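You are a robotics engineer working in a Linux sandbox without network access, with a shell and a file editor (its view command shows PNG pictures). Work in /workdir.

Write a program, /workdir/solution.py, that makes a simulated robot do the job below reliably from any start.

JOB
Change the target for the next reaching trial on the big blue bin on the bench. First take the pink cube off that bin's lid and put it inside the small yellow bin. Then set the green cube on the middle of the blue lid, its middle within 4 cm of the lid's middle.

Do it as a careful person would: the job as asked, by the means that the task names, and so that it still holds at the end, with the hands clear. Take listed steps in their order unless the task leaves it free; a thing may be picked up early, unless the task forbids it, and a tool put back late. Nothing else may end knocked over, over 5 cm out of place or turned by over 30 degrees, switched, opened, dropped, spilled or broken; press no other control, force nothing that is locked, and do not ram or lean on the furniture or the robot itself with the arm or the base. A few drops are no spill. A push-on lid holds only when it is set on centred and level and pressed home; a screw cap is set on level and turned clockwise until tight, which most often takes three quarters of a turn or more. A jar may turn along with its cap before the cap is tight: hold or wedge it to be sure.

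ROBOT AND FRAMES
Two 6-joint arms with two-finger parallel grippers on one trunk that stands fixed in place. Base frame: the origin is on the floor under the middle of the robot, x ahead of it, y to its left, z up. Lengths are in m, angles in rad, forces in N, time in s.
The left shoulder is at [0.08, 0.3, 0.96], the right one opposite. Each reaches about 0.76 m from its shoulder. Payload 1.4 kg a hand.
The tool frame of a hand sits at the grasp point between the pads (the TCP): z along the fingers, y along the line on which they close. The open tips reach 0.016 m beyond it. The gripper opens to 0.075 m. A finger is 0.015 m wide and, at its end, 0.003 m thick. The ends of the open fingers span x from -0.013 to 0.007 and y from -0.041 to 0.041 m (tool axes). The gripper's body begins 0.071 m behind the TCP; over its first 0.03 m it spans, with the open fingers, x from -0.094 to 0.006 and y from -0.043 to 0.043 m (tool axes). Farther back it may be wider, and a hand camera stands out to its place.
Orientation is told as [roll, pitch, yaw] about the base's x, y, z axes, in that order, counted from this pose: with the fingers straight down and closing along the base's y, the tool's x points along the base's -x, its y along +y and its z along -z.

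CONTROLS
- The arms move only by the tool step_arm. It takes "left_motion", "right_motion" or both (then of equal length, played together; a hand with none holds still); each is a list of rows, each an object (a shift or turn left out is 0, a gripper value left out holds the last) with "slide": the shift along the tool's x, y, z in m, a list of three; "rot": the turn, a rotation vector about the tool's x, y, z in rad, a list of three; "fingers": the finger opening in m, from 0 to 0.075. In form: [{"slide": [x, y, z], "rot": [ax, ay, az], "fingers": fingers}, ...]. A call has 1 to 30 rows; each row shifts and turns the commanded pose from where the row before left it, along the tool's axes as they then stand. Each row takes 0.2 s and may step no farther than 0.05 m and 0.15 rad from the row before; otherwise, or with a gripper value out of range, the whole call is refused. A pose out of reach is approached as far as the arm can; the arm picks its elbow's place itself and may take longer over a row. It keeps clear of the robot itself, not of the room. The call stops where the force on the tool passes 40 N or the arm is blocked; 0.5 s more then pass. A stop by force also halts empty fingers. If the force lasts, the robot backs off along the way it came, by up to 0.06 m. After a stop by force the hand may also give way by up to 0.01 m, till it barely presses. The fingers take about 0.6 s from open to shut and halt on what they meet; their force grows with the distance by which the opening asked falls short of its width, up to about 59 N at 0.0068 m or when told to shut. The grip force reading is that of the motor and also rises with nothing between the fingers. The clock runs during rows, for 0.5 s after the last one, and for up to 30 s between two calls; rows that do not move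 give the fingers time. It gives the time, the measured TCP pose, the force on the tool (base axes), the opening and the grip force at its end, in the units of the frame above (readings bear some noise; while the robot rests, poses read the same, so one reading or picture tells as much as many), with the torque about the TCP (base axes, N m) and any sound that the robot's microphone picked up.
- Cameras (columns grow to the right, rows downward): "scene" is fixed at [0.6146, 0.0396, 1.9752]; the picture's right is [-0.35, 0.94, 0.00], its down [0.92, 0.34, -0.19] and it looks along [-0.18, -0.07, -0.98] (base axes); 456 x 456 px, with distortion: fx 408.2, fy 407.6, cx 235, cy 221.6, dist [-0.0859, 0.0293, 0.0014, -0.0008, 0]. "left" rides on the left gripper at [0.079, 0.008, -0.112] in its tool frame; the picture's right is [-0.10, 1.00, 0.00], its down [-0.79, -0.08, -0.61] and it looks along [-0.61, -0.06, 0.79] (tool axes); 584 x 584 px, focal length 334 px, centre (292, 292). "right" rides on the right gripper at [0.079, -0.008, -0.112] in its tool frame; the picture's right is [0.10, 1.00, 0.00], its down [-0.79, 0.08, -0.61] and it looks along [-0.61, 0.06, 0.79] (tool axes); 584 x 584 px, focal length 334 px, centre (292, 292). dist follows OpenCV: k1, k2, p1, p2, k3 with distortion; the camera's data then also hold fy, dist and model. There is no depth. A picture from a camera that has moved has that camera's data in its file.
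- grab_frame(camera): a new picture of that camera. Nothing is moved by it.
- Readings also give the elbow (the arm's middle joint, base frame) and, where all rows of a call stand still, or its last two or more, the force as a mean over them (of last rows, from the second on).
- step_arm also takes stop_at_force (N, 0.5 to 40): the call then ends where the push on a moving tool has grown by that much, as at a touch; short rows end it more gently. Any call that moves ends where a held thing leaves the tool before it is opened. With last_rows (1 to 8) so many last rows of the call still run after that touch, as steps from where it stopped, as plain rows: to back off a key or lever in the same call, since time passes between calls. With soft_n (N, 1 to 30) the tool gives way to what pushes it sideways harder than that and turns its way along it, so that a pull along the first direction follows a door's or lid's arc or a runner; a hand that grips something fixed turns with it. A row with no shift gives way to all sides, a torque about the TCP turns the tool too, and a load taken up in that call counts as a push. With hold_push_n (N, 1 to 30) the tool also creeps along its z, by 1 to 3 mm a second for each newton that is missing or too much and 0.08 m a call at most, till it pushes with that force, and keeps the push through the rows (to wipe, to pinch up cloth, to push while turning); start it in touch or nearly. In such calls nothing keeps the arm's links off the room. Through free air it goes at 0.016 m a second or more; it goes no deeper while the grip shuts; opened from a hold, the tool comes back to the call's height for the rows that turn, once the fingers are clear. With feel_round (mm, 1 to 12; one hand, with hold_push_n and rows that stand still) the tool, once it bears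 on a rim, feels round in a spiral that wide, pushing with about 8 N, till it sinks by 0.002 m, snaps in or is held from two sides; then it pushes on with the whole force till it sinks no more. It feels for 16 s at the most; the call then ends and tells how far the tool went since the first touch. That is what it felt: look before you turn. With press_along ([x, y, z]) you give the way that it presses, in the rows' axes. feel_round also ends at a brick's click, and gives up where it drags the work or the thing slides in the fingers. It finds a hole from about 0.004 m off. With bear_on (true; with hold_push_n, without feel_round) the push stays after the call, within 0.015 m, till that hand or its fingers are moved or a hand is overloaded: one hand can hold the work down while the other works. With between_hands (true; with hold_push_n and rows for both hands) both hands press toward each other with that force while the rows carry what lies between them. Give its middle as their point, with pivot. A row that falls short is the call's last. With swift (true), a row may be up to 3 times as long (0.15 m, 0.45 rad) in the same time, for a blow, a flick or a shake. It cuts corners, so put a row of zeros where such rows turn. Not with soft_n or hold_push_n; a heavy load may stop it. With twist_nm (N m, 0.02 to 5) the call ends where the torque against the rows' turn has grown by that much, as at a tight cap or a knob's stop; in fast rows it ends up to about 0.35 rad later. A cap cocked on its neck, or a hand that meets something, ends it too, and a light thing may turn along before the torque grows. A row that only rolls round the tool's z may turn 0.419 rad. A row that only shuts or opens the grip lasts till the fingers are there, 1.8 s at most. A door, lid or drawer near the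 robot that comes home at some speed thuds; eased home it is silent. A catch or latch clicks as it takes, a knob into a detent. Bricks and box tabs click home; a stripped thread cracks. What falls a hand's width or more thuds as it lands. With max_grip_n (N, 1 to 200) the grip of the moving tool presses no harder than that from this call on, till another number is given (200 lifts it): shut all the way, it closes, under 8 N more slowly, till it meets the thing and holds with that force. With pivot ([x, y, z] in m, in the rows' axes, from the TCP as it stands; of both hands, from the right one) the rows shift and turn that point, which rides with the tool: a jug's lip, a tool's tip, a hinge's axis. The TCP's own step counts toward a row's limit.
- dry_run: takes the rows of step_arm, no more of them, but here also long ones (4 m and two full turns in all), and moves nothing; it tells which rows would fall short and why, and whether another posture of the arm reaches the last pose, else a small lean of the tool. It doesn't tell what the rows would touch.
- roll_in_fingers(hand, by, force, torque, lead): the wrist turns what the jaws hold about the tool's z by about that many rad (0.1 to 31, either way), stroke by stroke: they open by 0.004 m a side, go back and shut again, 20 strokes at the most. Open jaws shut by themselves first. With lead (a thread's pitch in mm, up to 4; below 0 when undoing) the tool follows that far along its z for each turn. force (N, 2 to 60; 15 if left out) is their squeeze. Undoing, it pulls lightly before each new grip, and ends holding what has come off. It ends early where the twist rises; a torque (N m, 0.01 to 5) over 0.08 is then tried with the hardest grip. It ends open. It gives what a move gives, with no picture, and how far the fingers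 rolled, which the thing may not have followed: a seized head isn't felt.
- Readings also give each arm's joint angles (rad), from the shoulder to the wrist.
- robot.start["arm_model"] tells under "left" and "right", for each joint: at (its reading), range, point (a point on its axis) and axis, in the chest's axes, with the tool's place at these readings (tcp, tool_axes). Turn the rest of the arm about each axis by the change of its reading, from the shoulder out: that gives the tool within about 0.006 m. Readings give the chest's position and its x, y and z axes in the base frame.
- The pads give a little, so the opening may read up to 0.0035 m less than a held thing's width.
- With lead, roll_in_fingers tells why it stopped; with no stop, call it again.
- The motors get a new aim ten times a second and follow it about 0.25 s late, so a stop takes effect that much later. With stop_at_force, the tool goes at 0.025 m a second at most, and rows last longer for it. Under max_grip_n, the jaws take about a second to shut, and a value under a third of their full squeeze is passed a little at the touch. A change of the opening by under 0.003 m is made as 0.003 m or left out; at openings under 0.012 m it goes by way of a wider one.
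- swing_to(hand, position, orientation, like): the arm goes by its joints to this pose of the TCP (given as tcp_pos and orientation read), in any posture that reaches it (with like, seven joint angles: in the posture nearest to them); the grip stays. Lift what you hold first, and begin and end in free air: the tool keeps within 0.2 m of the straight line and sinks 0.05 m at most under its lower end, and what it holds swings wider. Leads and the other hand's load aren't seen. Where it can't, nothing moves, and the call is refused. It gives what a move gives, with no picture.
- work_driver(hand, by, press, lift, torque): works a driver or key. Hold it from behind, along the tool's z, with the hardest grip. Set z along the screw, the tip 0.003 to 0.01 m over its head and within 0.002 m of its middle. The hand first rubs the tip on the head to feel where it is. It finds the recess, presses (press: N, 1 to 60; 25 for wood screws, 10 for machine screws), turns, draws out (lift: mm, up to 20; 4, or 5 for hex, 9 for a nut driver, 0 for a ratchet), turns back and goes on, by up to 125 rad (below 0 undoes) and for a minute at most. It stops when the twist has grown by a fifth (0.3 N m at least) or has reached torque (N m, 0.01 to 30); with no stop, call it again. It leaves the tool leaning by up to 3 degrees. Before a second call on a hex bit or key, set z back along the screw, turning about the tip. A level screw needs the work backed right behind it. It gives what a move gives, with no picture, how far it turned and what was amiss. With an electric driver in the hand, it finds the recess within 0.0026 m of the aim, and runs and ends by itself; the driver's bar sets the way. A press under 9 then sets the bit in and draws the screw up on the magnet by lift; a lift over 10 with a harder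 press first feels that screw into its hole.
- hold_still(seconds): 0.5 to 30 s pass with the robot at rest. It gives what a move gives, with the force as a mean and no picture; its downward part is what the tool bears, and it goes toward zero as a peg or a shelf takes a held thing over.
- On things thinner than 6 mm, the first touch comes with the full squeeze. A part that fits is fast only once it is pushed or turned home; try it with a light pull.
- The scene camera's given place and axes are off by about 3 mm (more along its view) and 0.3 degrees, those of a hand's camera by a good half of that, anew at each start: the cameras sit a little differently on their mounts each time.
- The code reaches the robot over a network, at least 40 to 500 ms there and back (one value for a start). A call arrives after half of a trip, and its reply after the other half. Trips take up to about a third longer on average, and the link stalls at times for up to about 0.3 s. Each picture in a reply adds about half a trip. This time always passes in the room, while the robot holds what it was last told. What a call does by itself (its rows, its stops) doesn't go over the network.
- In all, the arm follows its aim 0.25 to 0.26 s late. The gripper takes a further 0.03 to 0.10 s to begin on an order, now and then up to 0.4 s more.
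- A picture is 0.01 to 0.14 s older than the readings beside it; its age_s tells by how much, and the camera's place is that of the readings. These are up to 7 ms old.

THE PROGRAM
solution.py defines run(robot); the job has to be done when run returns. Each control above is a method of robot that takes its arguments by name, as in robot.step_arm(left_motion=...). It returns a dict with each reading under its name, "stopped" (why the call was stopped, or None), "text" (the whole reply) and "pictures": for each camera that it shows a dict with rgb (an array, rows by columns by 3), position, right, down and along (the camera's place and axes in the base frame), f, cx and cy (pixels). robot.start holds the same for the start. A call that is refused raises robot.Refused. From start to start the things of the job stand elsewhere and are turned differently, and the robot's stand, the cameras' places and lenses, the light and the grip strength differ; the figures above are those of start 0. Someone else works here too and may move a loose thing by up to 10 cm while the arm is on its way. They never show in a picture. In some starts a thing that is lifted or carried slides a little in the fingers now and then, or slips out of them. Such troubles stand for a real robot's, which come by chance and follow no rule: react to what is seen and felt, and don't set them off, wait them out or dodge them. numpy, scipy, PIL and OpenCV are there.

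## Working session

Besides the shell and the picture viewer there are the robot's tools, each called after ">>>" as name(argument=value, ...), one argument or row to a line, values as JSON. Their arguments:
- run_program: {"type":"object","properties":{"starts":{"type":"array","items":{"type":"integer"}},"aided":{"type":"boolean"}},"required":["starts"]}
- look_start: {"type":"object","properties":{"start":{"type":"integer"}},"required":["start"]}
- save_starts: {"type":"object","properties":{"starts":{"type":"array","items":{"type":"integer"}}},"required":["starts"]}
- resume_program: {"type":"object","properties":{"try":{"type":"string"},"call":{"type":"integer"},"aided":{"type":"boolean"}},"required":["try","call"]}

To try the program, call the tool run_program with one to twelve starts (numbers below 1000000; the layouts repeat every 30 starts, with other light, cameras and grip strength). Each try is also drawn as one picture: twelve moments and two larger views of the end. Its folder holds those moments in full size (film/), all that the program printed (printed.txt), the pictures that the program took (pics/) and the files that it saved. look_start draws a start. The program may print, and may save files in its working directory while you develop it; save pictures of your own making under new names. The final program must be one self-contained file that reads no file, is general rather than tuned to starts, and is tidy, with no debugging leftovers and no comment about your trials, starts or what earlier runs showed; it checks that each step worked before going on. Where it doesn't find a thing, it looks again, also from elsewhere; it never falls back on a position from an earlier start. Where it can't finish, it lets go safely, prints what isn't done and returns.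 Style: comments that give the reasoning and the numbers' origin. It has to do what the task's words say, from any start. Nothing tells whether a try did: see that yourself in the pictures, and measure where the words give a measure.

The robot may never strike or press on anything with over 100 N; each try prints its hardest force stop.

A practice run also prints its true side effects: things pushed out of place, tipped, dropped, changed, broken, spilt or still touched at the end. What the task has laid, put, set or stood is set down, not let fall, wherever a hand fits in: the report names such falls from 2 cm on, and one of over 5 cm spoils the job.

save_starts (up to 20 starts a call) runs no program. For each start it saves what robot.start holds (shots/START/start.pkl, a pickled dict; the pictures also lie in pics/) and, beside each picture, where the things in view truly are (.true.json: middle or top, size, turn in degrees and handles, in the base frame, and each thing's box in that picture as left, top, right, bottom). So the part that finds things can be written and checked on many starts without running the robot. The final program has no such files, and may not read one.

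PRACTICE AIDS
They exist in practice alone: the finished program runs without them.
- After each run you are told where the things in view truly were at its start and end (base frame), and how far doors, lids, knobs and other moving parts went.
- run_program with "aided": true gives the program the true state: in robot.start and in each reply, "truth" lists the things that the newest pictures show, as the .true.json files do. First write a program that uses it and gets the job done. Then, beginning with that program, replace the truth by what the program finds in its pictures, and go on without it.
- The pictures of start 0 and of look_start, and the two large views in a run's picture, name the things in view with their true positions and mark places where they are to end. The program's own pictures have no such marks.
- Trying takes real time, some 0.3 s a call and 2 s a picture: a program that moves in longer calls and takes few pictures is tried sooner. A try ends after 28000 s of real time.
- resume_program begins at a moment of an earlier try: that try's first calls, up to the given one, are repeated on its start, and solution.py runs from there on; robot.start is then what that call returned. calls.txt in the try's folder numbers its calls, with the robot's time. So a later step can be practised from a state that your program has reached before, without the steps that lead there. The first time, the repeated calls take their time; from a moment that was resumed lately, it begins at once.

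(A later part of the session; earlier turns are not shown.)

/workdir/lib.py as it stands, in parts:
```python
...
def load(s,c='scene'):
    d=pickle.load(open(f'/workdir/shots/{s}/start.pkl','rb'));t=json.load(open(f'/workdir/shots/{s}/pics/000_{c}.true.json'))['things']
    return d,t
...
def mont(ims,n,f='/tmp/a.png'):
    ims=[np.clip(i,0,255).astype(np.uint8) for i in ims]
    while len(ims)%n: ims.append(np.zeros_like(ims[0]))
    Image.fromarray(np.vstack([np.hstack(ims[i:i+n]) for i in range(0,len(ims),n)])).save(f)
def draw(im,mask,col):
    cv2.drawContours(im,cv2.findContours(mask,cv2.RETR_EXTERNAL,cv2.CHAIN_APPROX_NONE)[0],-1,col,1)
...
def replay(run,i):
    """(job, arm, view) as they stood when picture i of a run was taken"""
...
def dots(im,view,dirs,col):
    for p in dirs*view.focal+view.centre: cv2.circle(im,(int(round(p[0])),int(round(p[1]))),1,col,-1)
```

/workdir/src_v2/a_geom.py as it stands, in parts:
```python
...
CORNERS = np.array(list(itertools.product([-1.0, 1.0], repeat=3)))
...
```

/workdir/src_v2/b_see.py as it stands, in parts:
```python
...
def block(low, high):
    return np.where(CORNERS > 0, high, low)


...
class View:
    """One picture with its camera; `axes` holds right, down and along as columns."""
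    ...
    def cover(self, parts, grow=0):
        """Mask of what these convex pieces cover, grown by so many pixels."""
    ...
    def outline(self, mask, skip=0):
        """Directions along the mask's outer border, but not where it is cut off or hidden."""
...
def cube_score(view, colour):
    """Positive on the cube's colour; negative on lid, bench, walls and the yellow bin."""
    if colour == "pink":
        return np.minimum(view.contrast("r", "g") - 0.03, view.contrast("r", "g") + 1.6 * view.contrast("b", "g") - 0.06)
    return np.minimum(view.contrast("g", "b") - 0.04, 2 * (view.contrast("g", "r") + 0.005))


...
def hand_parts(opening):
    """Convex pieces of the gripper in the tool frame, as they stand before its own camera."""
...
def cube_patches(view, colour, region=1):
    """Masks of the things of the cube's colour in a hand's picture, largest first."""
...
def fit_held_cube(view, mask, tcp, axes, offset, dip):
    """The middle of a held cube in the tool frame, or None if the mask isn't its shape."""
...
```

>>> run_program(
  starts=[30,31,32,33,34,35,36,38,40,41,42,43],
)

```text
start 30: the program ran to its end; ended at 146 s after 62 calls; force stops 0; side effects: none; picture: runs/013_start30/film.png
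truly, at the start (base frame, m): cube middle [0.55, -0.08, 1.054], turned 0.0 degrees; cube bin middle [0.543, 0.224, 0.822], turned 77.0 degrees; cube middle [0.52, -0.3, 1.054], turned 0.0 degrees; rover bin lid panel top [0.61, -0.242, 1.035], turned 0.0 degrees; cube middle [0.491, 0.266, 0.779], turned -172.0 degrees; cube middle [0.478, 0.208, 0.779], turned 177.0 degrees; cube middle [0.537, 0.195, 0.779], turned 155.0 degrees; rover bin lid middle [0.61, -0.25, 1.049], turned 0.0 degrees; rover bin middle [0.61, -0.25, 0.91], turned 0.0 degrees
truly, at the end (base frame, m): cube middle [0.605, 0.207, 0.779], turned 84.0 degrees; cube bin middle [0.543, 0.224, 0.822], turned 77.0 degrees; cube middle [0.61, -0.252, 1.05], turned 0.0 degrees; rover bin lid panel top [0.61, -0.242, 1.035], turned 0.0 degrees; rover bin lid middle [0.61, -0.25, 1.049], turned 0.0 degrees; cube middle [0.491, 0.266, 0.779], turned -172.0 degrees; rover bin middle [0.61, -0.25, 0.91], turned 0.0 degrees
Done: the pink cube is in the yellow bin and the green one on the middle of the lid.

start 31: the program ran to its end; ended at 165 s after 59 calls; force stops 0; side effects: none; picture: runs/013_start31/film.png
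truly, at the start (base frame, m): cube middle [0.6, -0.03, 1.054], turned 0.0 degrees; cube bin middle [0.597, 0.317, 0.822], turned 113.0 degrees; cube middle [0.57, -0.25, 1.054], turned 0.0 degrees; rover bin lid panel top [0.66, -0.192, 1.035], turned 0.0 degrees; cube middle [0.554, 0.266, 0.779], turned -147.0 degrees; cube middle [0.609, 0.289, 0.779], turned -169.0 degrees; rover bin middle [0.66, -0.2, 0.91], turned 0.0 degrees; rover bin lid middle [0.66, -0.2, 1.049], turned 0.0 degrees
truly, at the end (base frame, m): cube middle [0.646, 0.338, 0.779], turned 7.0 degrees; cube bin middle [0.597, 0.317, 0.822], turned 113.0 degrees; cube middle [0.662, -0.205, 1.05], turned 19.0 degrees; rover bin lid panel top [0.66, -0.192, 1.035], turned 0.0 degrees; cube middle [0.53, 0.321, 0.779], turned -136.0 degrees
Done: the pink cube is in the yellow bin and the green one on the middle of the lid.

start 32: the program ran to its end; ended at 154 s after 62 calls; force stops 0; side effects: none; picture: runs/013_start32/film.png
truly, at the start (base frame, m): cube middle [0.5, -0.08, 1.054], turned 0.0 degrees; cube bin middle [0.481, 0.26, 0.822], turned 113.0 degrees; cube middle [0.47, -0.3, 1.054], turned 0.0 degrees; rover bin lid panel top [0.56, -0.242, 1.035], turned 0.0 degrees; cube middle [0.414, 0.264, 0.779], turned -136.0 degrees; cube middle [0.438, 0.209, 0.779], turned -147.0 degrees; cube middle [0.493, 0.232, 0.779], turned -169.0 degrees; rover bin lid middle [0.56, -0.25, 1.049], turned 0.0 degrees; rover bin middle [0.56, -0.25, 0.91], turned 0.0 degrees
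truly, at the end (base frame, m): cube middle [0.536, 0.285, 0.779], turned 115.0 degrees; cube bin middle [0.481, 0.26, 0.822], turned 113.0 degrees; cube middle [0.56, -0.252, 1.05], turned 5.0 degrees; rover bin lid panel top [0.56, -0.242, 1.035], turned 0.0 degrees; rover bin lid middle [0.56, -0.25, 1.049], turned 0.0 degrees; cube middle [0.414, 0.264, 0.779], turned -136.0 degrees; rover bin middle [0.56, -0.25, 0.91], turned 0.0 degrees; cube middle [0.438, 0.209, 0.779], turned -147.0 degrees; cube middle [0.493, 0.232, 0.779], turned -169.0 degrees
Done: the pink cube is in the yellow bin and the green one on the middle of the lid.

start 33: the program ran to its end; ended at 159 s after 61 calls; force stops 0; side effects: none; picture: runs/013_start33/film.png
truly, at the start (base frame, m): cube middle [0.55, -0.03, 1.054], turned 0.0 degrees; cube bin middle [0.548, 0.303, 0.822], turned 112.0 degrees; cube middle [0.52, -0.25, 1.054], turned 0.0 degrees; rover bin lid panel top [0.61, -0.192, 1.035], turned 0.0 degrees; cube middle [0.481, 0.309, 0.779], turned -137.0 degrees; cube middle [0.503, 0.253, 0.779], turned -148.0 degrees; cube middle [0.559, 0.275, 0.779], turned -170.0 degrees
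truly, at the end (base frame, m): cube middle [0.591, 0.321, 0.779], turned 104.0 degrees; cube bin middle [0.548, 0.303, 0.822], turned 112.0 degrees; cube middle [0.612, -0.2, 1.05], turned -1.0 degrees; rover bin lid panel top [0.61, -0.192, 1.035], turned 0.0 degrees; cube middle [0.481, 0.309, 0.779], turned -137.0 degrees; rover bin lid middle [0.61, -0.2, 1.049], turned 0.0 degrees
Done: the pink cube is in the yellow bin and the green one on the middle of the lid.

start 34: the program ran to its end; ended at 104 s after 44 calls; force stops 0; side effects: none; picture: runs/013_start34/film.png
truly, at the start (base frame, m): cube middle [0.5, 0.02, 1.054], turned 0.0 degrees; cube bin middle [0.485, 0.331, 0.822], turned 98.0 degrees; cube middle [0.47, -0.2, 1.054], turned 0.0 degrees; rover bin lid panel top [0.56, -0.142, 1.035], turned 0.0 degrees; cube middle [0.43, 0.293, 0.779], turned -162.0 degrees; cube middle [0.421, 0.352, 0.779], turned -151.0 degrees; cube middle [0.489, 0.301, 0.779], turned 176.0 degrees; rover bin lid middle [0.56, -0.15, 1.049], turned 0.0 degrees
truly, at the end (base frame, m): cube middle [0.542, 0.344, 0.779], turned 1.0 degrees; cube bin middle [0.485, 0.331, 0.822], turned 98.0 degrees; cube middle [0.557, -0.152, 1.05], turned 6.0 degrees; rover bin lid panel top [0.56, -0.142, 1.035], turned 0.0 degrees; cube middle [0.421, 0.352, 0.779], turned -151.0 degrees; cube middle [0.43, 0.293, 0.779], turned -162.0 degrees; rover bin lid middle [0.56, -0.15, 1.049], turned 0.0 degrees; cube middle [0.489, 0.301, 0.779], turned 176.0 degrees
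Done: the pink cube is in the yellow bin and the green one on the middle of the lid.

start 35: the program ran to its end; ended at 145 s after 62 calls; force stops 0; side effects: none; picture: runs/013_start35/film.png
truly, at the start (base frame, m): cube middle [0.55, -0.03, 1.054], turned 0.0 degrees; cube bin middle [0.531, 0.312, 0.822], turned 101.0 degrees; cube middle [0.52, -0.25, 1.054], turned 0.0 degrees; rover bin lid panel top [0.61, -0.192, 1.035], turned 0.0 degrees; cube middle [0.466, 0.33, 0.779], turned -148.0 degrees; cube middle [0.478, 0.271, 0.779], turned -159.0 degrees; cube middle [0.537, 0.283, 0.779], turned 179.0 degrees
truly, at the end (base frame, m): cube middle [0.592, 0.327, 0.779], turned 91.0 degrees; cube bin middle [0.531, 0.312, 0.822], turned 101.0 degrees; cube middle [0.607, -0.2, 1.05], turned 5.0 degrees; rover bin lid panel top [0.61, -0.192, 1.035], turned 0.0 degrees; cube middle [0.466, 0.33, 0.779], turned -148.0 degrees; cube middle [0.478, 0.271, 0.779], turned -159.0 degrees; rover bin lid middle [0.61, -0.2, 1.049], turned 0.0 degrees
Done: the pink cube is in the yellow bin and the green one on the middle of the lid.

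start 36: the program ran to its end; ended at 152 s after 59 calls; force stops 0; side effects: none; picture: runs/013_start36/film.png
truly, at the start (base frame, m): cube middle [0.6, -0.03, 1.054], turned 0.0 degrees; cube bin middle [0.602, 0.239, 0.822], turned 87.0 degrees; cube middle [0.57, -0.25, 1.054], turned 0.0 degrees; rover bin lid panel top [0.66, -0.192, 1.035], turned 0.0 degrees; cube middle [0.544, 0.272, 0.779], turned -162.0 degrees; cube middle [0.54, 0.212, 0.779], turned -173.0 degrees; cube middle [0.6, 0.209, 0.779], turned 165.0 degrees; rover bin middle [0.66, -0.2, 0.91], turned 0.0 degrees; rover bin lid middle [0.66, -0.2, 1.049], turned 0.0 degrees
truly, at the end (base frame, m): cube middle [0.663, 0.237, 0.779], turned -14.0 degrees; cube bin middle [0.602, 0.239, 0.822], turned 87.0 degrees; cube middle [0.661, -0.205, 1.05], turned 24.0 degrees; rover bin lid panel top [0.66, -0.192, 1.035], turned 0.0 degrees
Done: the pink cube is in the yellow bin and the green one on the middle of the lid.

start 38: the program ran to its end; ended at 150 s after 65 calls; force stops 0; side effects: none; picture: runs/013_start38/film.png
truly, at the start (base frame, m): cube middle [0.6, -0.03, 1.054], turned 0.0 degrees; cube bin middle [0.591, 0.293, 0.822], turned 108.0 degrees; cube middle [0.57, -0.25, 1.054], turned 0.0 degrees; rover bin lid panel top [0.66, -0.192, 1.035], turned 0.0 degrees; cube middle [0.525, 0.303, 0.779], turned -141.0 degrees; cube middle [0.543, 0.246, 0.779], turned -152.0 degrees; cube middle [0.6, 0.264, 0.779], turned -174.0 degrees; rover bin middle [0.66, -0.2, 0.91], turned 0.0 degrees; rover bin lid middle [0.66, -0.2, 1.049], turned 0.0 degrees
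truly, at the end (base frame, m): cube middle [0.643, 0.313, 0.779], turned 96.0 degrees; cube bin middle [0.591, 0.293, 0.822], turned 108.0 degrees; cube middle [0.655, -0.213, 1.05], turned 25.0 degrees; rover bin lid panel top [0.66, -0.192, 1.035], turned 0.0 degrees
Done: the pink cube is in the yellow bin and the green one on the middle of the lid.

start 40: the program ran to its end; ended at 157 s after 65 calls; force stops 0; side effects: none; picture: runs/013_start40/film.png
truly, at the start (base frame, m): cube middle [0.55, -0.03, 1.054], turned 0.0 degrees; cube bin middle [0.54, 0.352, 0.822], turned 101.0 degrees; cube middle [0.52, -0.25, 1.054], turned 0.0 degrees; rover bin lid panel top [0.61, -0.192, 1.035], turned 0.0 degrees; cube middle [0.487, 0.311, 0.779], turned -159.0 degrees; cube middle [0.475, 0.369, 0.779], turned -148.0 degrees; cube middle [0.546, 0.323, 0.779], turned 179.0 degrees
truly, at the end (base frame, m): cube middle [0.605, 0.362, 0.779], turned 94.0 degrees; cube bin middle [0.54, 0.352, 0.822], turned 102.0 degrees; cube middle [0.608, -0.21, 1.05], turned 16.0 degrees; rover bin lid panel top [0.61, -0.192, 1.035], turned 0.0 degrees; cube middle [0.475, 0.369, 0.779], turned -147.0 degrees; rover bin lid middle [0.61, -0.2, 1.049], turned 0.0 degrees; cube middle [0.487, 0.311, 0.779], turned -158.0 degrees
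Done: the pink cube is in the yellow bin and the green one on the middle of the lid.

start 41: the program ran to its end; ended at 102 s after 43 calls; force stops 0; side effects: none; picture: runs/013_start41/film.png
truly, at the start (base frame, m): cube middle [0.55, 0.02, 1.054], turned 0.0 degrees; cube bin middle [0.546, 0.287, 0.822], turned 73.0 degrees; cube middle [0.52, -0.2, 1.054], turned 0.0 degrees; rover bin lid panel top [0.61, -0.142, 1.035], turned 0.0 degrees; cube middle [0.48, 0.275, 0.779], turned 173.0 degrees; cube middle [0.497, 0.333, 0.779], turned -176.0 degrees; cube middle [0.537, 0.258, 0.779], turned 151.0 degrees
truly, at the end (base frame, m): cube middle [0.604, 0.277, 0.779], turned -28.0 degrees; cube bin middle [0.546, 0.287, 0.822], turned 73.0 degrees; cube middle [0.605, -0.157, 1.05], turned 24.0 degrees; rover bin lid panel top [0.61, -0.142, 1.035], turned 0.0 degrees; cube middle [0.497, 0.333, 0.779], turned -176.0 degrees; cube middle [0.48, 0.275, 0.779], turned 173.0 degrees
Done: the pink cube is in the yellow bin and the green one on the middle of the lid.

start 42: the program ran to its end; ended at 102 s after 42 calls; force stops 0; side effects: none; picture: runs/013_start42/film.png
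truly, at the start (base frame, m): cube middle [0.55, 0.02, 1.054], turned 0.0 degrees; cube bin middle [0.533, 0.367, 0.822], turned 95.0 degrees; cube middle [0.52, -0.2, 1.054], turned 0.0 degrees; rover bin lid panel top [0.61, -0.142, 1.035], turned 0.0 degrees; cube middle [0.47, 0.391, 0.779], turned -154.0 degrees; cube middle [0.536, 0.337, 0.779], turned 173.0 degrees
truly, at the end (base frame, m): cube middle [0.588, 0.378, 0.779], turned -6.0 degrees; cube bin middle [0.533, 0.367, 0.822], turned 95.0 degrees; cube middle [0.61, -0.153, 1.05], turned 15.0 degrees; rover bin lid panel top [0.61, -0.142, 1.035], turned 0.0 degrees; cube middle [0.47, 0.391, 0.779], turned -154.0 degrees; cube middle [0.476, 0.331, 0.779], turned -165.0 degrees; cube middle [0.536, 0.337, 0.779], turned 173.0 degrees
Done: the pink cube is in the yellow bin and the green one on the middle of the lid.

start 43: the program ran to its end; ended at 176 s after 64 calls; force stops 0; side effects: none; picture: runs/013_start43/film.png
truly, at the start (base frame, m): cube middle [0.6, -0.03, 1.054], turned 0.0 degrees; cube bin middle [0.592, 0.29, 0.822], turned 117.0 degrees; cube middle [0.57, -0.25, 1.054], turned 0.0 degrees; rover bin lid panel top [0.66, -0.192, 1.035], turned 0.0 degrees; cube middle [0.525, 0.289, 0.779], turned -132.0 degrees; cube middle [0.553, 0.236, 0.779], turned -143.0 degrees; cube middle [0.606, 0.263, 0.779], turned -165.0 degrees; rover bin middle [0.66, -0.2, 0.91], turned 0.0 degrees; rover bin lid middle [0.66, -0.2, 1.049], turned 0.0 degrees
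truly, at the end (base frame, m): cube middle [0.647, 0.313, 0.779], turned 106.0 degrees; cube bin middle [0.592, 0.29, 0.822], turned 117.0 degrees; cube middle [0.654, -0.208, 1.05], turned 19.0 degrees; rover bin lid panel top [0.66, -0.192, 1.035], turned 0.0 degrees; cube middle [0.525, 0.289, 0.779], turned -132.0 degrees
Done: the pink cube is in the yellow bin and the green one on the middle of the lid.
```

```bash
cd /workdir; for d in runs/013_*; do echo $d $(grep -E "held|PICKED" $d/trace.txt | sed -E 's/.*(PICKED [a-z]+|held) /\1/; s/held//; s/  */ /g' | tr '\n' ' ' | sed 's/PICKED/\n   /g'); grep -E '!!|SETBACK' $d/trace.txt | cut -c1-200; done; ls runs/013_start30; cat runs/013_start30/printed.txt
```

```text
runs/013_start30 pink[-1.1 0. 10.1] [-0.3 -0. 4.3] [-1.7 -0. 5.6] pink[-1.6 -0. 6.9] [ 2.4 -0. 1.2] [ 2.5 -0. 0.9] [ 2.5 -0. 0.9] green[ 4.1 0. 11.7] [ 2.9 -0. 8.8] [ 2.1 -0. 9.3]
runs/013_start31 pink[-3.3 -0. 15.1] [-0.7 -0. 10.2] [-1.9 -0. 10.9] pink[-2.2 -0. 8.1] [ 1.6 -0. 1.2] [-0.7 -0. 6.7] [-0.7 -0. 6.7] green[ 2.8 -0. 9.6] [-0.9 -0. 9. ] [-1.3 -0. 9.7]
runs/013_start32 pink[ 1.3 -0. 8.6] [3.9 0. 4.4] [ 4. -0. 4.1] pink[-4.8 -0. 5.4] [-0.7 0. 2.7] [-0.9 0. 2.7] [-0.9 0. 2.7] green[ 2.7 -0. 11.5] [ 1.8 -0. 10.7] [ 1.8 -0. 10.4]
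runs/013_start33 pink[-0.3 -0. 16.8] [ 9.1 -0. 6.9] [9.3 0. 5.3] pink[-1.8 -0. 10.1] [ 1.9 -0. -0.8] [ 1.5 -0. -0.5] [ 1.5 -0. -0.5] green[ 3.7 -0. 7.9] [ 0.9 -0. 6.8] [ 0.3 -0. 7.4]
runs/013_start34 pink[-3.2 0. 8.4] [-4.8 0. 13.4] [-5.2 0. 15.4] [-5.8 0. 15.4] green[-0.1 -0. 11.3] [-2.9 0. 9.6] [-2.7 0. 9.4]
runs/013_start35 pink[-1.8 -0. 15.6] [ 1.8 -0. 10.8] [ 2.2 -0. 9.8] pink[-0.2 -0. 9.1] [0.9 0. 8.1] [2.1 0. 9.6] [2.1 0. 9.6] green[ 3.3 -0. 10.1] [-0.4 -0. 9.8] [ 3.2 -0. 10.5]
runs/013_start36 pink[ 0.8 -0. 14.6] [-2.2 -0. 7.9] [-2.5 -0. 7.7] pink[-1.8 -0. 8.4] [ 0.5 -0. 1.6] [ 0.7 -0. 1. ] [ 0.7 -0. 1. ] green[ 3.7 -0. 10.3] [ 0.1 -0. 12.4] [-0.9 -0. 14.2]
runs/013_start38 pink[-1.1 -0. 20.1] [-3.5 -0. 21.2] [-3.7 -0. 21.8] pink[ 2. 0. 10.6] [ 2. 0. 10.6] [ 2. 0. 10.6] [ 2. 0. 10.6] green[-0.5 -0. 8.3] [-4.2 -0. 11.4] [-5.6 -0. 12.9]
  72.0 #29   !! None ["left hand out of reach, approached as far as the arm can: row 2 (row 2: the arm can't take that pose from this posture; short by 0.003 m and 0.0 rad)"]
  73.2 #30   !! None ["left hand out of reach, approached as far as the arm can: row 3 (row 3: the arm can't take that pose from this posture; short by 0.004 m and 0.0 rad)"]
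  74.8 #32   !! None ["left hand out of reach, approached as far as the arm can: row 2 (row 2: the arm can't take that pose from this posture; short by 0.004 m and 0.017 rad)"]
  75.8 #33   !! None ["left hand out of reach, approached as far as the arm can: row 2 (row 2: the arm can't take that pose from this posture; short by 0.003 m and 0.0 rad)"]
  76.8 #34   !! None ["left hand out of reach, approached as far as the arm can: row 2 (row 2: the arm can't take that pose from this posture; short by 0.004 m and 0.017 rad)"]
runs/013_start40 pink[-2.5 -0. 14.7] [-2.1 0. 3.8] [-2.1 0. 2.7] [-2.2 0. 2.6] pink[ 0.5 -0. 7.7] [ 6.7 -0. -1.1] [ 7. -0. -1.9] [ 7. -0. -1.9] green[ 3.2 -0. 10.7] [ 1.8 -0. 9.9] [ 2.3 -0. 9.2]
runs/013_start41 pink[-4.2 -0. 12.9] [-0.7 0. 8.6] [ 0.2 0. 10.6] [ 0.2 0. 10.6] green[-0.7 0. 12. ] [-4.6 -0. 11.3] [-4.8 -0. 11.6]
runs/013_start42 pink[-3.2 0. 17. ] [-9.1 0. 18.3] [-9. 0. 18.6] [-9. 0. 18.6] green[ 2.6 -0. 9.9] [ 6.8 0. 13.6] [ 6.9 0. 14. ]
runs/013_start43 pink[-0.8 -0. 24.8] [-1.7 -0. 26.2] [-1.2 -0. 24.7] pink[ 3.2 0. 11. ] [ 7.5 -0. 6.1] [ 8. -0. 7.2] [ 7.3 -0. 8. ] [ 7.3 -0. 8. ] green[-1.1 -0. 8.9] [-1.8 -0. 14.6] [-1.7 -0. 14.7]
calls.txt
film
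film.png
log.pkl
pics
printed.txt
solution.py
trace.txt
Done: the pink cube is in the yellow bin and the green one on the middle of the lid.
```

```bash
cd /workdir && cut -c1-190 runs/013_start38/trace.txt | grep -v "  fit\|learn" | sed -n '28,75p'; echo; cut -c1-190 runs/013_start40/trace.txt | grep -v "  fit\|learn" | sed -n '45,90p'
```

```text
  44.7 #18 right go [491 -17 1125 h40 d38] err [ 1.6  2.  -7.3] [-0.2  0.9] F [-1.4  1.2 -2.6] op 47.6 sl 25
  44.7 #18 PLACED
  52.5 #20 right go [326 -341 1120 h-13 d55] [270 -450 1120 h-30 d60] err [ 0.4 -1.2  0.9] [-0.3 -0.5] F [-1.4  1.5 -3.1] op 47.6 sl 13
  52.5 #21 PIC 5 scene
  52.5 #21 scene True ([653.0, -203.0], 0) ([582.0, 290.0], 17)
  52.5 #21 located pink [ 526.4   15.3 1053.5] 
  52.5 #21 CHOOSE pink left cost 1.6 [524 18 1061 h-45 d48] relay None
  56.8 #22 left fingers 0.066 -> 66.0 0.1
  63.9 #23 left go [499 43 1121 h-45 d42] err [-0.2  3.   3. ] [ 0.8 -0.4] F [-7.6  3.6 -6.9] op 66.0 sl 21
  63.9 #24 PIC 6 left
  63.9 #24    cube pink True [ 530.    27.1 1053.1] 41 in tool [50.2  4.  83.5] 
  66.5 #25 left go [507 55 1124 h-50 d40] err [-0.4 -0.1  7.9] [ 0.4 -0.6] F [-1.   1.2  0. ] op 66.0 sl 22
  68.5 #26 left go [518 41 1093 h-50 d43] err [-1.1  2.   4.2] [-0.  -0.2] F [-5.3  2.2 -3.2] op 66.0 sl 19
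  68.5 #27 PIC 7 left
  68.5 #27    cube pink True [ 532.1   22.3 1053.6] 40 in tool [ 6.8 -2.3 42.8] 
  71.0 #28 left go [531 23 1064 h-50 d46] err [-2.4  2.  -3.2] [-0.1 -0.1] F [ 2.3 -0.7  0.7] op 66.0 sl -4
  72.0 #29   !! None ["left hand out of reach, approached as far as the arm can: row 2 (row 2: the arm can't take that pose from this posture; short by 0.003 m and 0.0 rad)"]
  72.0 #29 left go [531 23 1064 h-50 d46] err [-2.6  2.2 -4.3] [-0.1  0.1] F [ 1.9 -0.9  0.1] op 66.0 sl -4
  73.2 #30   !! None ["left hand out of reach, approached as far as the arm can: row 3 (row 3: the arm can't take that pose from this posture; short by 0.004 m and 0.0 rad)"]
  73.2 #30 left go [531 23 1064 h-50 d46] err [-2.   1.6  1.3] [-0.2 -0.8] F [-3.   2.3 -2.3] op 66.0 sl -4
  73.2 #31 PIC 8 left
  73.2 #31    cube pink True [ 531.8   20.1 1053.6] 42 in tool [ 4.  -1.8 12.1] 
  74.8 #32   !! None ["left hand out of reach, approached as far as the arm can: row 2 (row 2: the arm can't take that pose from this posture; short by 0.004 m and 0.017 rad)"]
  74.8 #32 left go [531 21 1064 h-50 d46] err [-2.5  3.2 -0.7] [ 0.1 -0.8] F [-4.   1.9 -1.2] op 66.0 sl -7
  75.8 #33   !! None ["left hand out of reach, approached as far as the arm can: row 2 (row 2: the arm can't take that pose from this posture; short by 0.003 m and 0.0 rad)"]
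  75.8 #33 left go [531 21 1064 h-50 d46] err [-1.3  2.1  6.3] [ 0.  -1.9] F [-4.4  2.7 -0.4] op 66.0 sl -7
  76.8 #34   !! None ["left hand out of reach, approached as far as the arm can: row 2 (row 2: the arm can't take that pose from this posture; short by 0.004 m and 0.017 rad)"]
  76.8 #34 left go [531 21 1064 h-50 d46] err [-3.7  3.2 -1. ] [ 0.3 -0.5] F [-2.3  1.4 -0.7] op 66.0 sl -7
  80.4 #35 left fingers 0.0 -> 30.6 16.4
  82.8 #36 left go [507 55 1124 h-50 d40] err [  1.8  -2.9 -10.9] [0.1 1.3] F [ 1.8 -0.8 -1.2] op 30.6 sl 5
  82.8 #36 PICKED pink [ 2.   0.  10.6]
  88.8 #37 left go [495 138 1138 h-28 d34] [510 211 1138 h-5 d39] [553 281 1030 h17 d55] err [-2.3 -3.6  0.6] [-0.8  0.3] F [-4.2 -0.3 -1.7] op 30.6 sl 13
  88.8 #38 PIC 9 left
  88.8 #38    held [ 2.   0.  10.6]
  88.8 #38    box True [592. 292.   0.] 22 10
  93.5 #39 left go [611 303 964 h12 d55] [631 312 943 h10 d54] err [-4.2 -2.   2.4] [0.  0.5] F [-2.7  0.1  0.5] op 30.6 sl 10
  93.5 #40 PIC 10 left
  93.5 #40    held [ 2.   0.  10.6]
  93.5 #40    box True [594.9 288.7   0. ] 22 10
  98.4 #41 left go [634 308 943 h10 d54] [645 310 818 h10 d59] err [-3.8 -1.1 -0.4] [-0.2  0.4] F [-9.5 -0.5  0.2] op 30.6 sl 13
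  98.4 #42 PIC 11 left
  98.4 #42    held [ 2.   0.  10.6]
 100.3 #43 left go [647 311 793 h10 d60] err [-3.  -1.4  1. ] [-0.   0.2] F [-5.4 -0.7  0.7] op 30.6 sl 10
 101.7 #44 left fingers 0.048 -> 47.6 0.2
 105.7 #45 left go [634 308 943 h10 d54] err [ -3.5  -1.2 -13.8] [-0.   1.8] F [ 1.3  0.6 -0.2] op 47.6 sl 9
 105.7 #45 PLACED
 111.9 #46 left go [596 307 929 h10 d56] [393 387 1043 h22 d58] [270 450 1120 h30 d60] err [ 2.5 -2.2 -3.3] [0.1 0.8] F [ 0.  -0.9 -2.2] op 47.6 sl 13
 111.9 #47 PIC 12 scene

  74.9 #30 left go [476 49 1114 h-50 d46] err [-0.8  0.6  2.8] [-0.  -0.4] F [ 2.8 -1.5  3.6] op 66.0 sl 12
  76.8 #31 left go [491 32 1088 h-50 d46] err [-2.   1.7  6.2] [-0.2 -0.5] F [-1.8  1.   0.8] op 66.0 sl 16
  76.8 #32 PIC 9 left
  76.8 #32    cube pink True [ 506.    11.6 1054. ] 39 in tool [ 6.5 -0.9 45.9] 
  79.7 #33 left go [503 15 1061 h-50 d46] err [-0.3  1.5 -0.3] [0. 0.] F [-3.   1.9 -1. ] op 66.0 sl 17
  79.7 #34 PIC 10 left
  79.7 #34    cube pink True [ 504.9   11.9 1054. ] 40 in tool [ 0.5 -0.7  7.7] 
  84.0 #35 left fingers 0.0 -> 30.7 15.7
  86.5 #36 left go [476 49 1114 h-50 d46] err [ 0.6 -1.9 -8.1] [0.1 0.9] F [-0.2 -0.8 -2. ] op 30.7 sl 11
  86.5 #36 PICKED pink [ 0.5 -0.   7.7]
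  92.7 #37 left go [452 62 1131 h-50 d47] [461 131 1131 h-34 d50] [517 339 1030 h12 d60] err [-1.7 -3.3  5.8] [-0.8 -0.5] F [-1.8 -1.5 -0.3] op 30.7 sl 30
  92.7 #38 PIC 11 left
  92.7 #38    held [ 6.7 -0.  -1.1]
  92.7 #38    box True [548.3 346.   -0. ] 12 10
  97.7 #39 left go [600 358 934 h5 d58] err [-3.8 -2.3  3.5] [0.3 0.5] F [-8.3 -2.2 -2. ] op 30.7 sl 20
  97.7 #40 PIC 12 left
  97.7 #40    held [ 7.  -0.  -1.9]
  97.7 #40    box True [544.9 348.2  -0. ] 12 10
 103.0 #41 left go [597 360 934 h5 d58] [608 361 809 h5 d58] err [ 2.  -1.2  9.1] [-0.1 -0.8] F [ 0.4 -0.7  0.7] op 30.7 sl 51
 103.0 #42 PIC 13 left
 103.0 #42    held [ 7.  -0.  -1.9]
 105.6 #43 left go [610 361 784 h5 d58] err [0.2 0.3 3.9] [-0.1 -0.2] F [-7.8 -1.4  3.2] op 30.7 sl 52
 107.1 #44 left fingers 0.048 -> 47.5 0.0
 111.0 #45 left go [597 360 934 h5 d58] err [ -2.9  -1.3 -12.8] [-0.1  1.5] F [ 0.1  0.3 -2.4] op 47.5 sl 26
 111.0 #45 PLACED
 116.8 #46 left go [351 427 1070 h24 d60] [270 450 1120 h30 d60] err [ 0.2  0.9 -3.6] [0.3 0.6] F [ 1.2 -0.7 -2.6] op 47.5 sl 12
 116.8 #47 PIC 14 scene
 116.8 #47 scene True ([615.0, -207.0], 0) ([546.0, 345.0], 12)
 116.8 #47 located pink [609.  357.3 779.5] 
 116.8 #47 located green [ 522.1 -254.7 1053.5] 
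 116.8 #47 CHOOSE green right cost 0.3 [517 -255 1060 h0 d42] relay None
 120.0 #48 right fingers 0.066 -> 65.8 0.0
 125.0 #49 right go [324 -401 1119 h-23 d55] [482 -255 1121 h0 d42] err [-3.5 -2.2 -1.4] [-0.3  0.7] F [-3.8 -1.7 -3.7] op 65.8 sl 64
 125.0 #50 PIC 15 right
 125.0 #50    cube green True [ 522.3 -252.9 1053.6] -178 in tool [19.6  3.8 78.5] 
 127.9 #51 right go [500 -253 1091 h0 d42] err [-1.2 -1.   3.8] [-0.2 -0.3] F [-2.2 -0.3  0.9] op 65.8 sl 78
 127.9 #52 PIC 16 right
 127.9 #52    cube green True [ 522.9 -252.8 1053.7] -178 in tool [15.3  0.7 46.4] 
 130.7 #53 right go [518 -253 1061 h0 d42] err [-0.  -0.2  1.6] [ 0.1 -0. ] F [-1.5 -0.2  0.9] op 65.8 sl 92
 130.7 #54 PIC 17 right
 130.7 #54    cube green True [ 523.7 -253.3 1053.7] -179 in tool [ 3.2 -0.5 10.7] 
 135.0 #55 right fingers 0.0 -> 30.7 11.4
 137.5 #56 right go [483 -253 1121 h0 d42] err [ 1.9 -1.7 -7.8] [0.3 0.9] F [ 0.9 -1.1 -3. ] op 30.7 sl 69
 137.5 #56 PICKED green [ 3.2 -0.  10.7]
 140.7 #57 right go [553 -227 1121 h11 d42] [576 -218 1124 h15 d42] err [ 1.  -1.3  3.9] [-0.3 -0.7] F [-6.2  0.1 -5. ] op 30.7 sl 16
 140.7 #58 PIC 18 right
```

```bash
cd /workdir && cat show.py; cat t33.py; python - <<'E'
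from lib import *
ims=[]
for run,idx in [('013_start38',[7,8,9,11]),('013_start40',[11,12,13,14])]:
    for i in idx:
        L=pickle.load(open(f'runs/{run}/log.pkl','rb'));im=L[i]['pic']['rgb']
        im=cv2.resize(im,(460,460));ims.append(im[::-1,::-1] if L[i]['cam']!='scene' else im)
mont(ims,4)
E
```

```text
from lib import *
L=pickle.load(open(f'runs/{sys.argv[1]}/log.pkl','rb'));ims=[]
for i in map(int,sys.argv[2:]):
    e=L[i];im=cv2.resize(e['pic']['rgb'],(440,440),interpolation=cv2.INTER_AREA)
    if e['cam']!='scene': im=im[::-1,::-1].copy()
    cv2.putText(im,'%d %s'%(i,e['cam']),(5,15),0,.5,(255,255,255),1);ims.append(im)
mont(ims,min(4,len(ims)))
from lib import *
ims=[]
for run in sorted(glob.glob('runs/00[89]_*')):
    run=run[5:]
    try: L=pickle.load(open(f'runs/{run}/log.pkl','rb'))
    except Exception: continue
    for i,e in enumerate(L):
        if not e.get('load'): continue
        job,arm,e=replay(run,i);v=View(e['pic']);ld=arm.load
        v.hidden=v.cover([p@arm.axes.T+arm.tcp for p in hand_parts(arm.opening)+[block([-.094,-.02,-.071],[.0,.02,.012])]],3)
        near=v.cover([(ld.offset+CORNERS*.03)@arm.axes.T+arm.tcp])
        im=e['pic']['rgb'].copy()
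        for seed in blobs((cube_score(v,ld.colour)>0)&near&(v.hidden==0),300)[:1]:
            m=cube_mask(v,seed);d=v.outline(m)
            pts=lambda x:(CUBE_POINTS@tool_axes(0,x[3])+x[:3])@arm.axes.T+arm.tcp
            er=lambda x:outline_error(d,[pts(x)],v.pos,v.axes)*v.focal[0]+.5
            x=robust_fit(er,np.r_[ld.offset,ld.dip],np.r_[.012,.002,.012,.12],(25,10,3),np.sqrt(50/max(50,len(d))))
            p=arm.tcp+arm.true_axes()@x[:3]
            c=min([np.array(t['centre']) for t in e['truth'] if t['name']=='cube'],key=lambda c:np.linalg.norm(c-p))
            print(run[2:],i,arm.side[0],ld.colour[0],ld.offset*1e3,'->',x[:3]*1e3,'%.2f/%d'%(agreement(er(x),4),len(d)),'true shift',(c-p)*1e3,'learnt',arm.shift*1e3)
            draw(im,v.cover([pts(x)]),(0,255,0));dots(im,v,d,(255,255,0))
        im=im[::-1,::-1][250:450,192:392].copy();cv2.putText(im,run[9:]+' %d'%i,(3,12),0,.4,(255,255,255));ims.append(im)
mont(ims,9)
```

View /tmp/a.png

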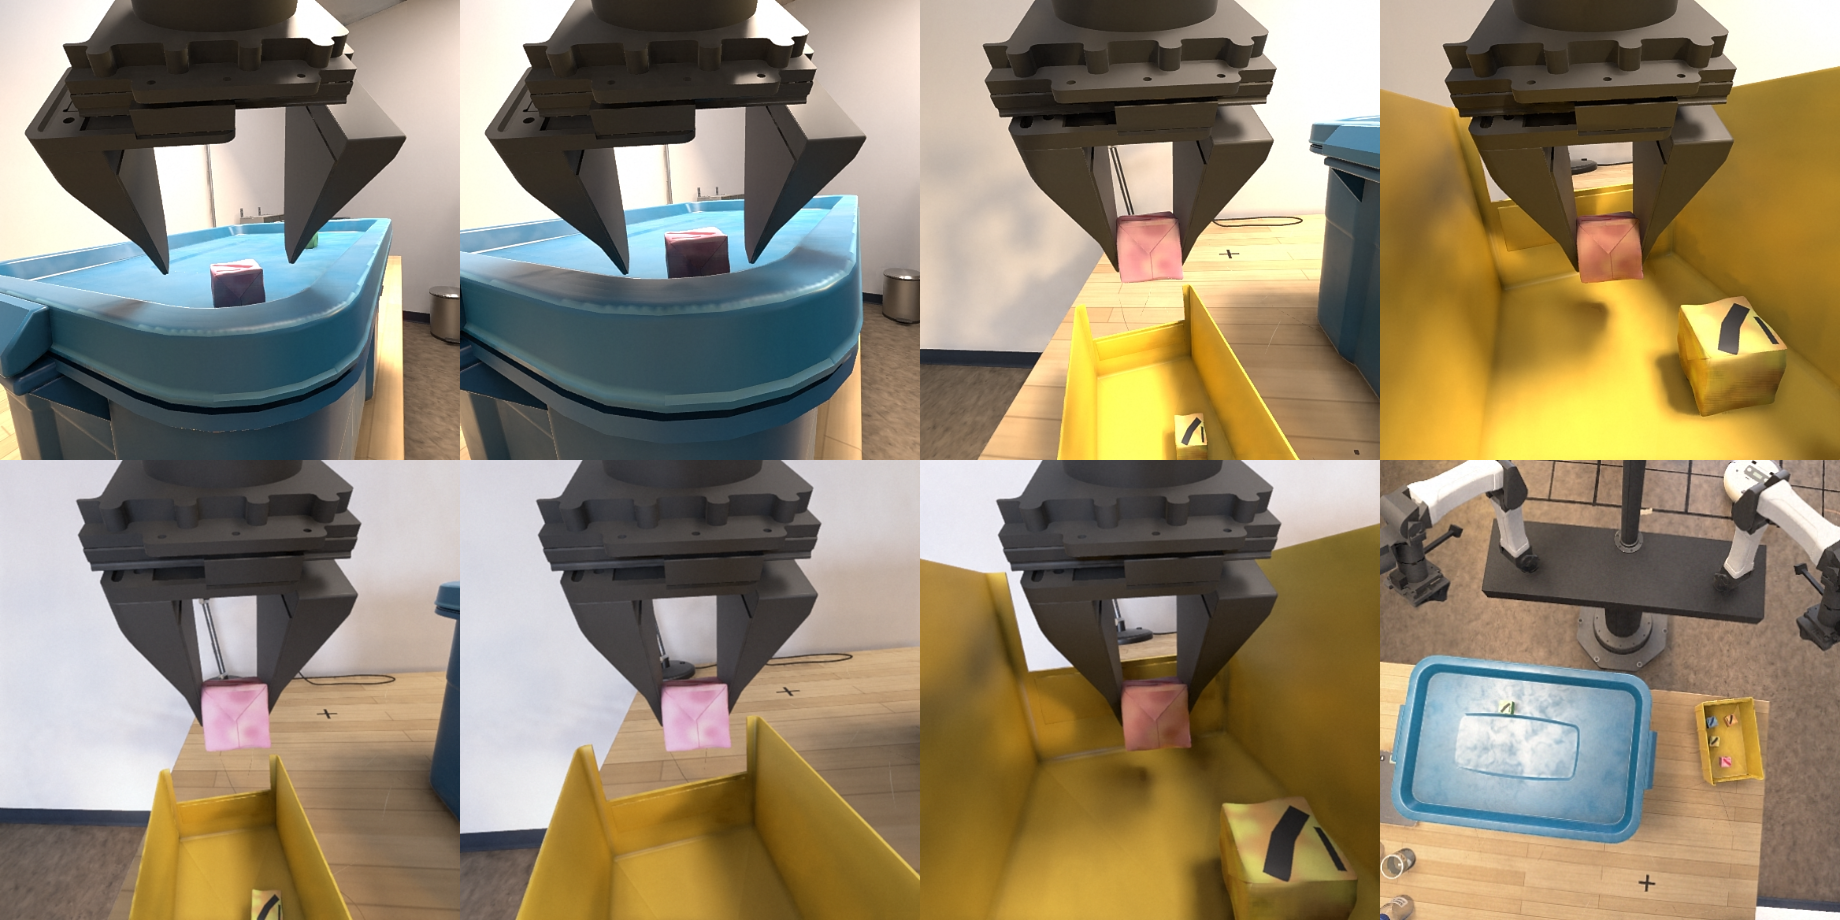

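```bash
cd /workdir && cat > t40.py <<'E'
from lib import *
ims=[];bad=0;n=0
for run in sorted(glob.glob(sys.argv[1])):
    run=run[5:]
    L=pickle.load(open(f'runs/{run}/log.pkl','rb'))
    for i,e in enumerate(L):
        if not e.get('load'): continue
        job,arm,e=replay(run,i);v=View(e['pic']);ld=arm.load
        v.hidden=arm.cover(v,hand_parts(arm.opening)+[block([-.094,-.02,-.071],[.0,.02,.012])],1)
        ms=list(cube_patches(v,ld.colour,arm.cover(v,[ld.offset+CORNERS*.035])))
        r=[fit_held_cube(v,m,arm.tcp,arm.axes,ld.offset,ld.dip) for m in ms];n+=1
        if all(x is None for x in r):
            bad+=1;print(run,i,len(ms))
            im=e['pic']['rgb'].copy()
            for m in ms: draw(im,m,(0,255,0));dots(im,v,v.outline(m),(255,255,0))
            im=im[::-1,::-1][230:450,182:402].copy();cv2.putText(im,run[9:]+' %d'%i,(3,12),0,.4,(255,255,255));ims.append(im)
            s=cube_score(v,ld.colour);ims.append(np.dstack([np.clip(128+s*600,0,255)]*3)[::-1,::-1][230:450,182:402])
print(bad,n)
if ims: mont(ims,min(8,len(ims)))
E
python t40.py 'runs/01[013]_*'
```

```text
010_start1 30 1
010_start15 14 1
010_start2 31 0
010_start20 58 0
010_start25 11 1
010_start5 14 2
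010_start6 10 0
011_start10 13 1
011_start13 10 2
011_start14 11 0
011_start16 10 0
011_start17 25 0
011_start18 13 2
011_start19 12 1
011_start7 10 0
011_start8 9 0
013_start30 12 2
013_start31 10 2
013_start32 12 1
013_start33 12 1
013_start35 12 3
013_start36 9 0
013_start38 9 1
013_start38 10 2
013_start38 11 0
013_start40 13 2
013_start41 6 2
013_start42 6 2
013_start43 12 1
29 265
```

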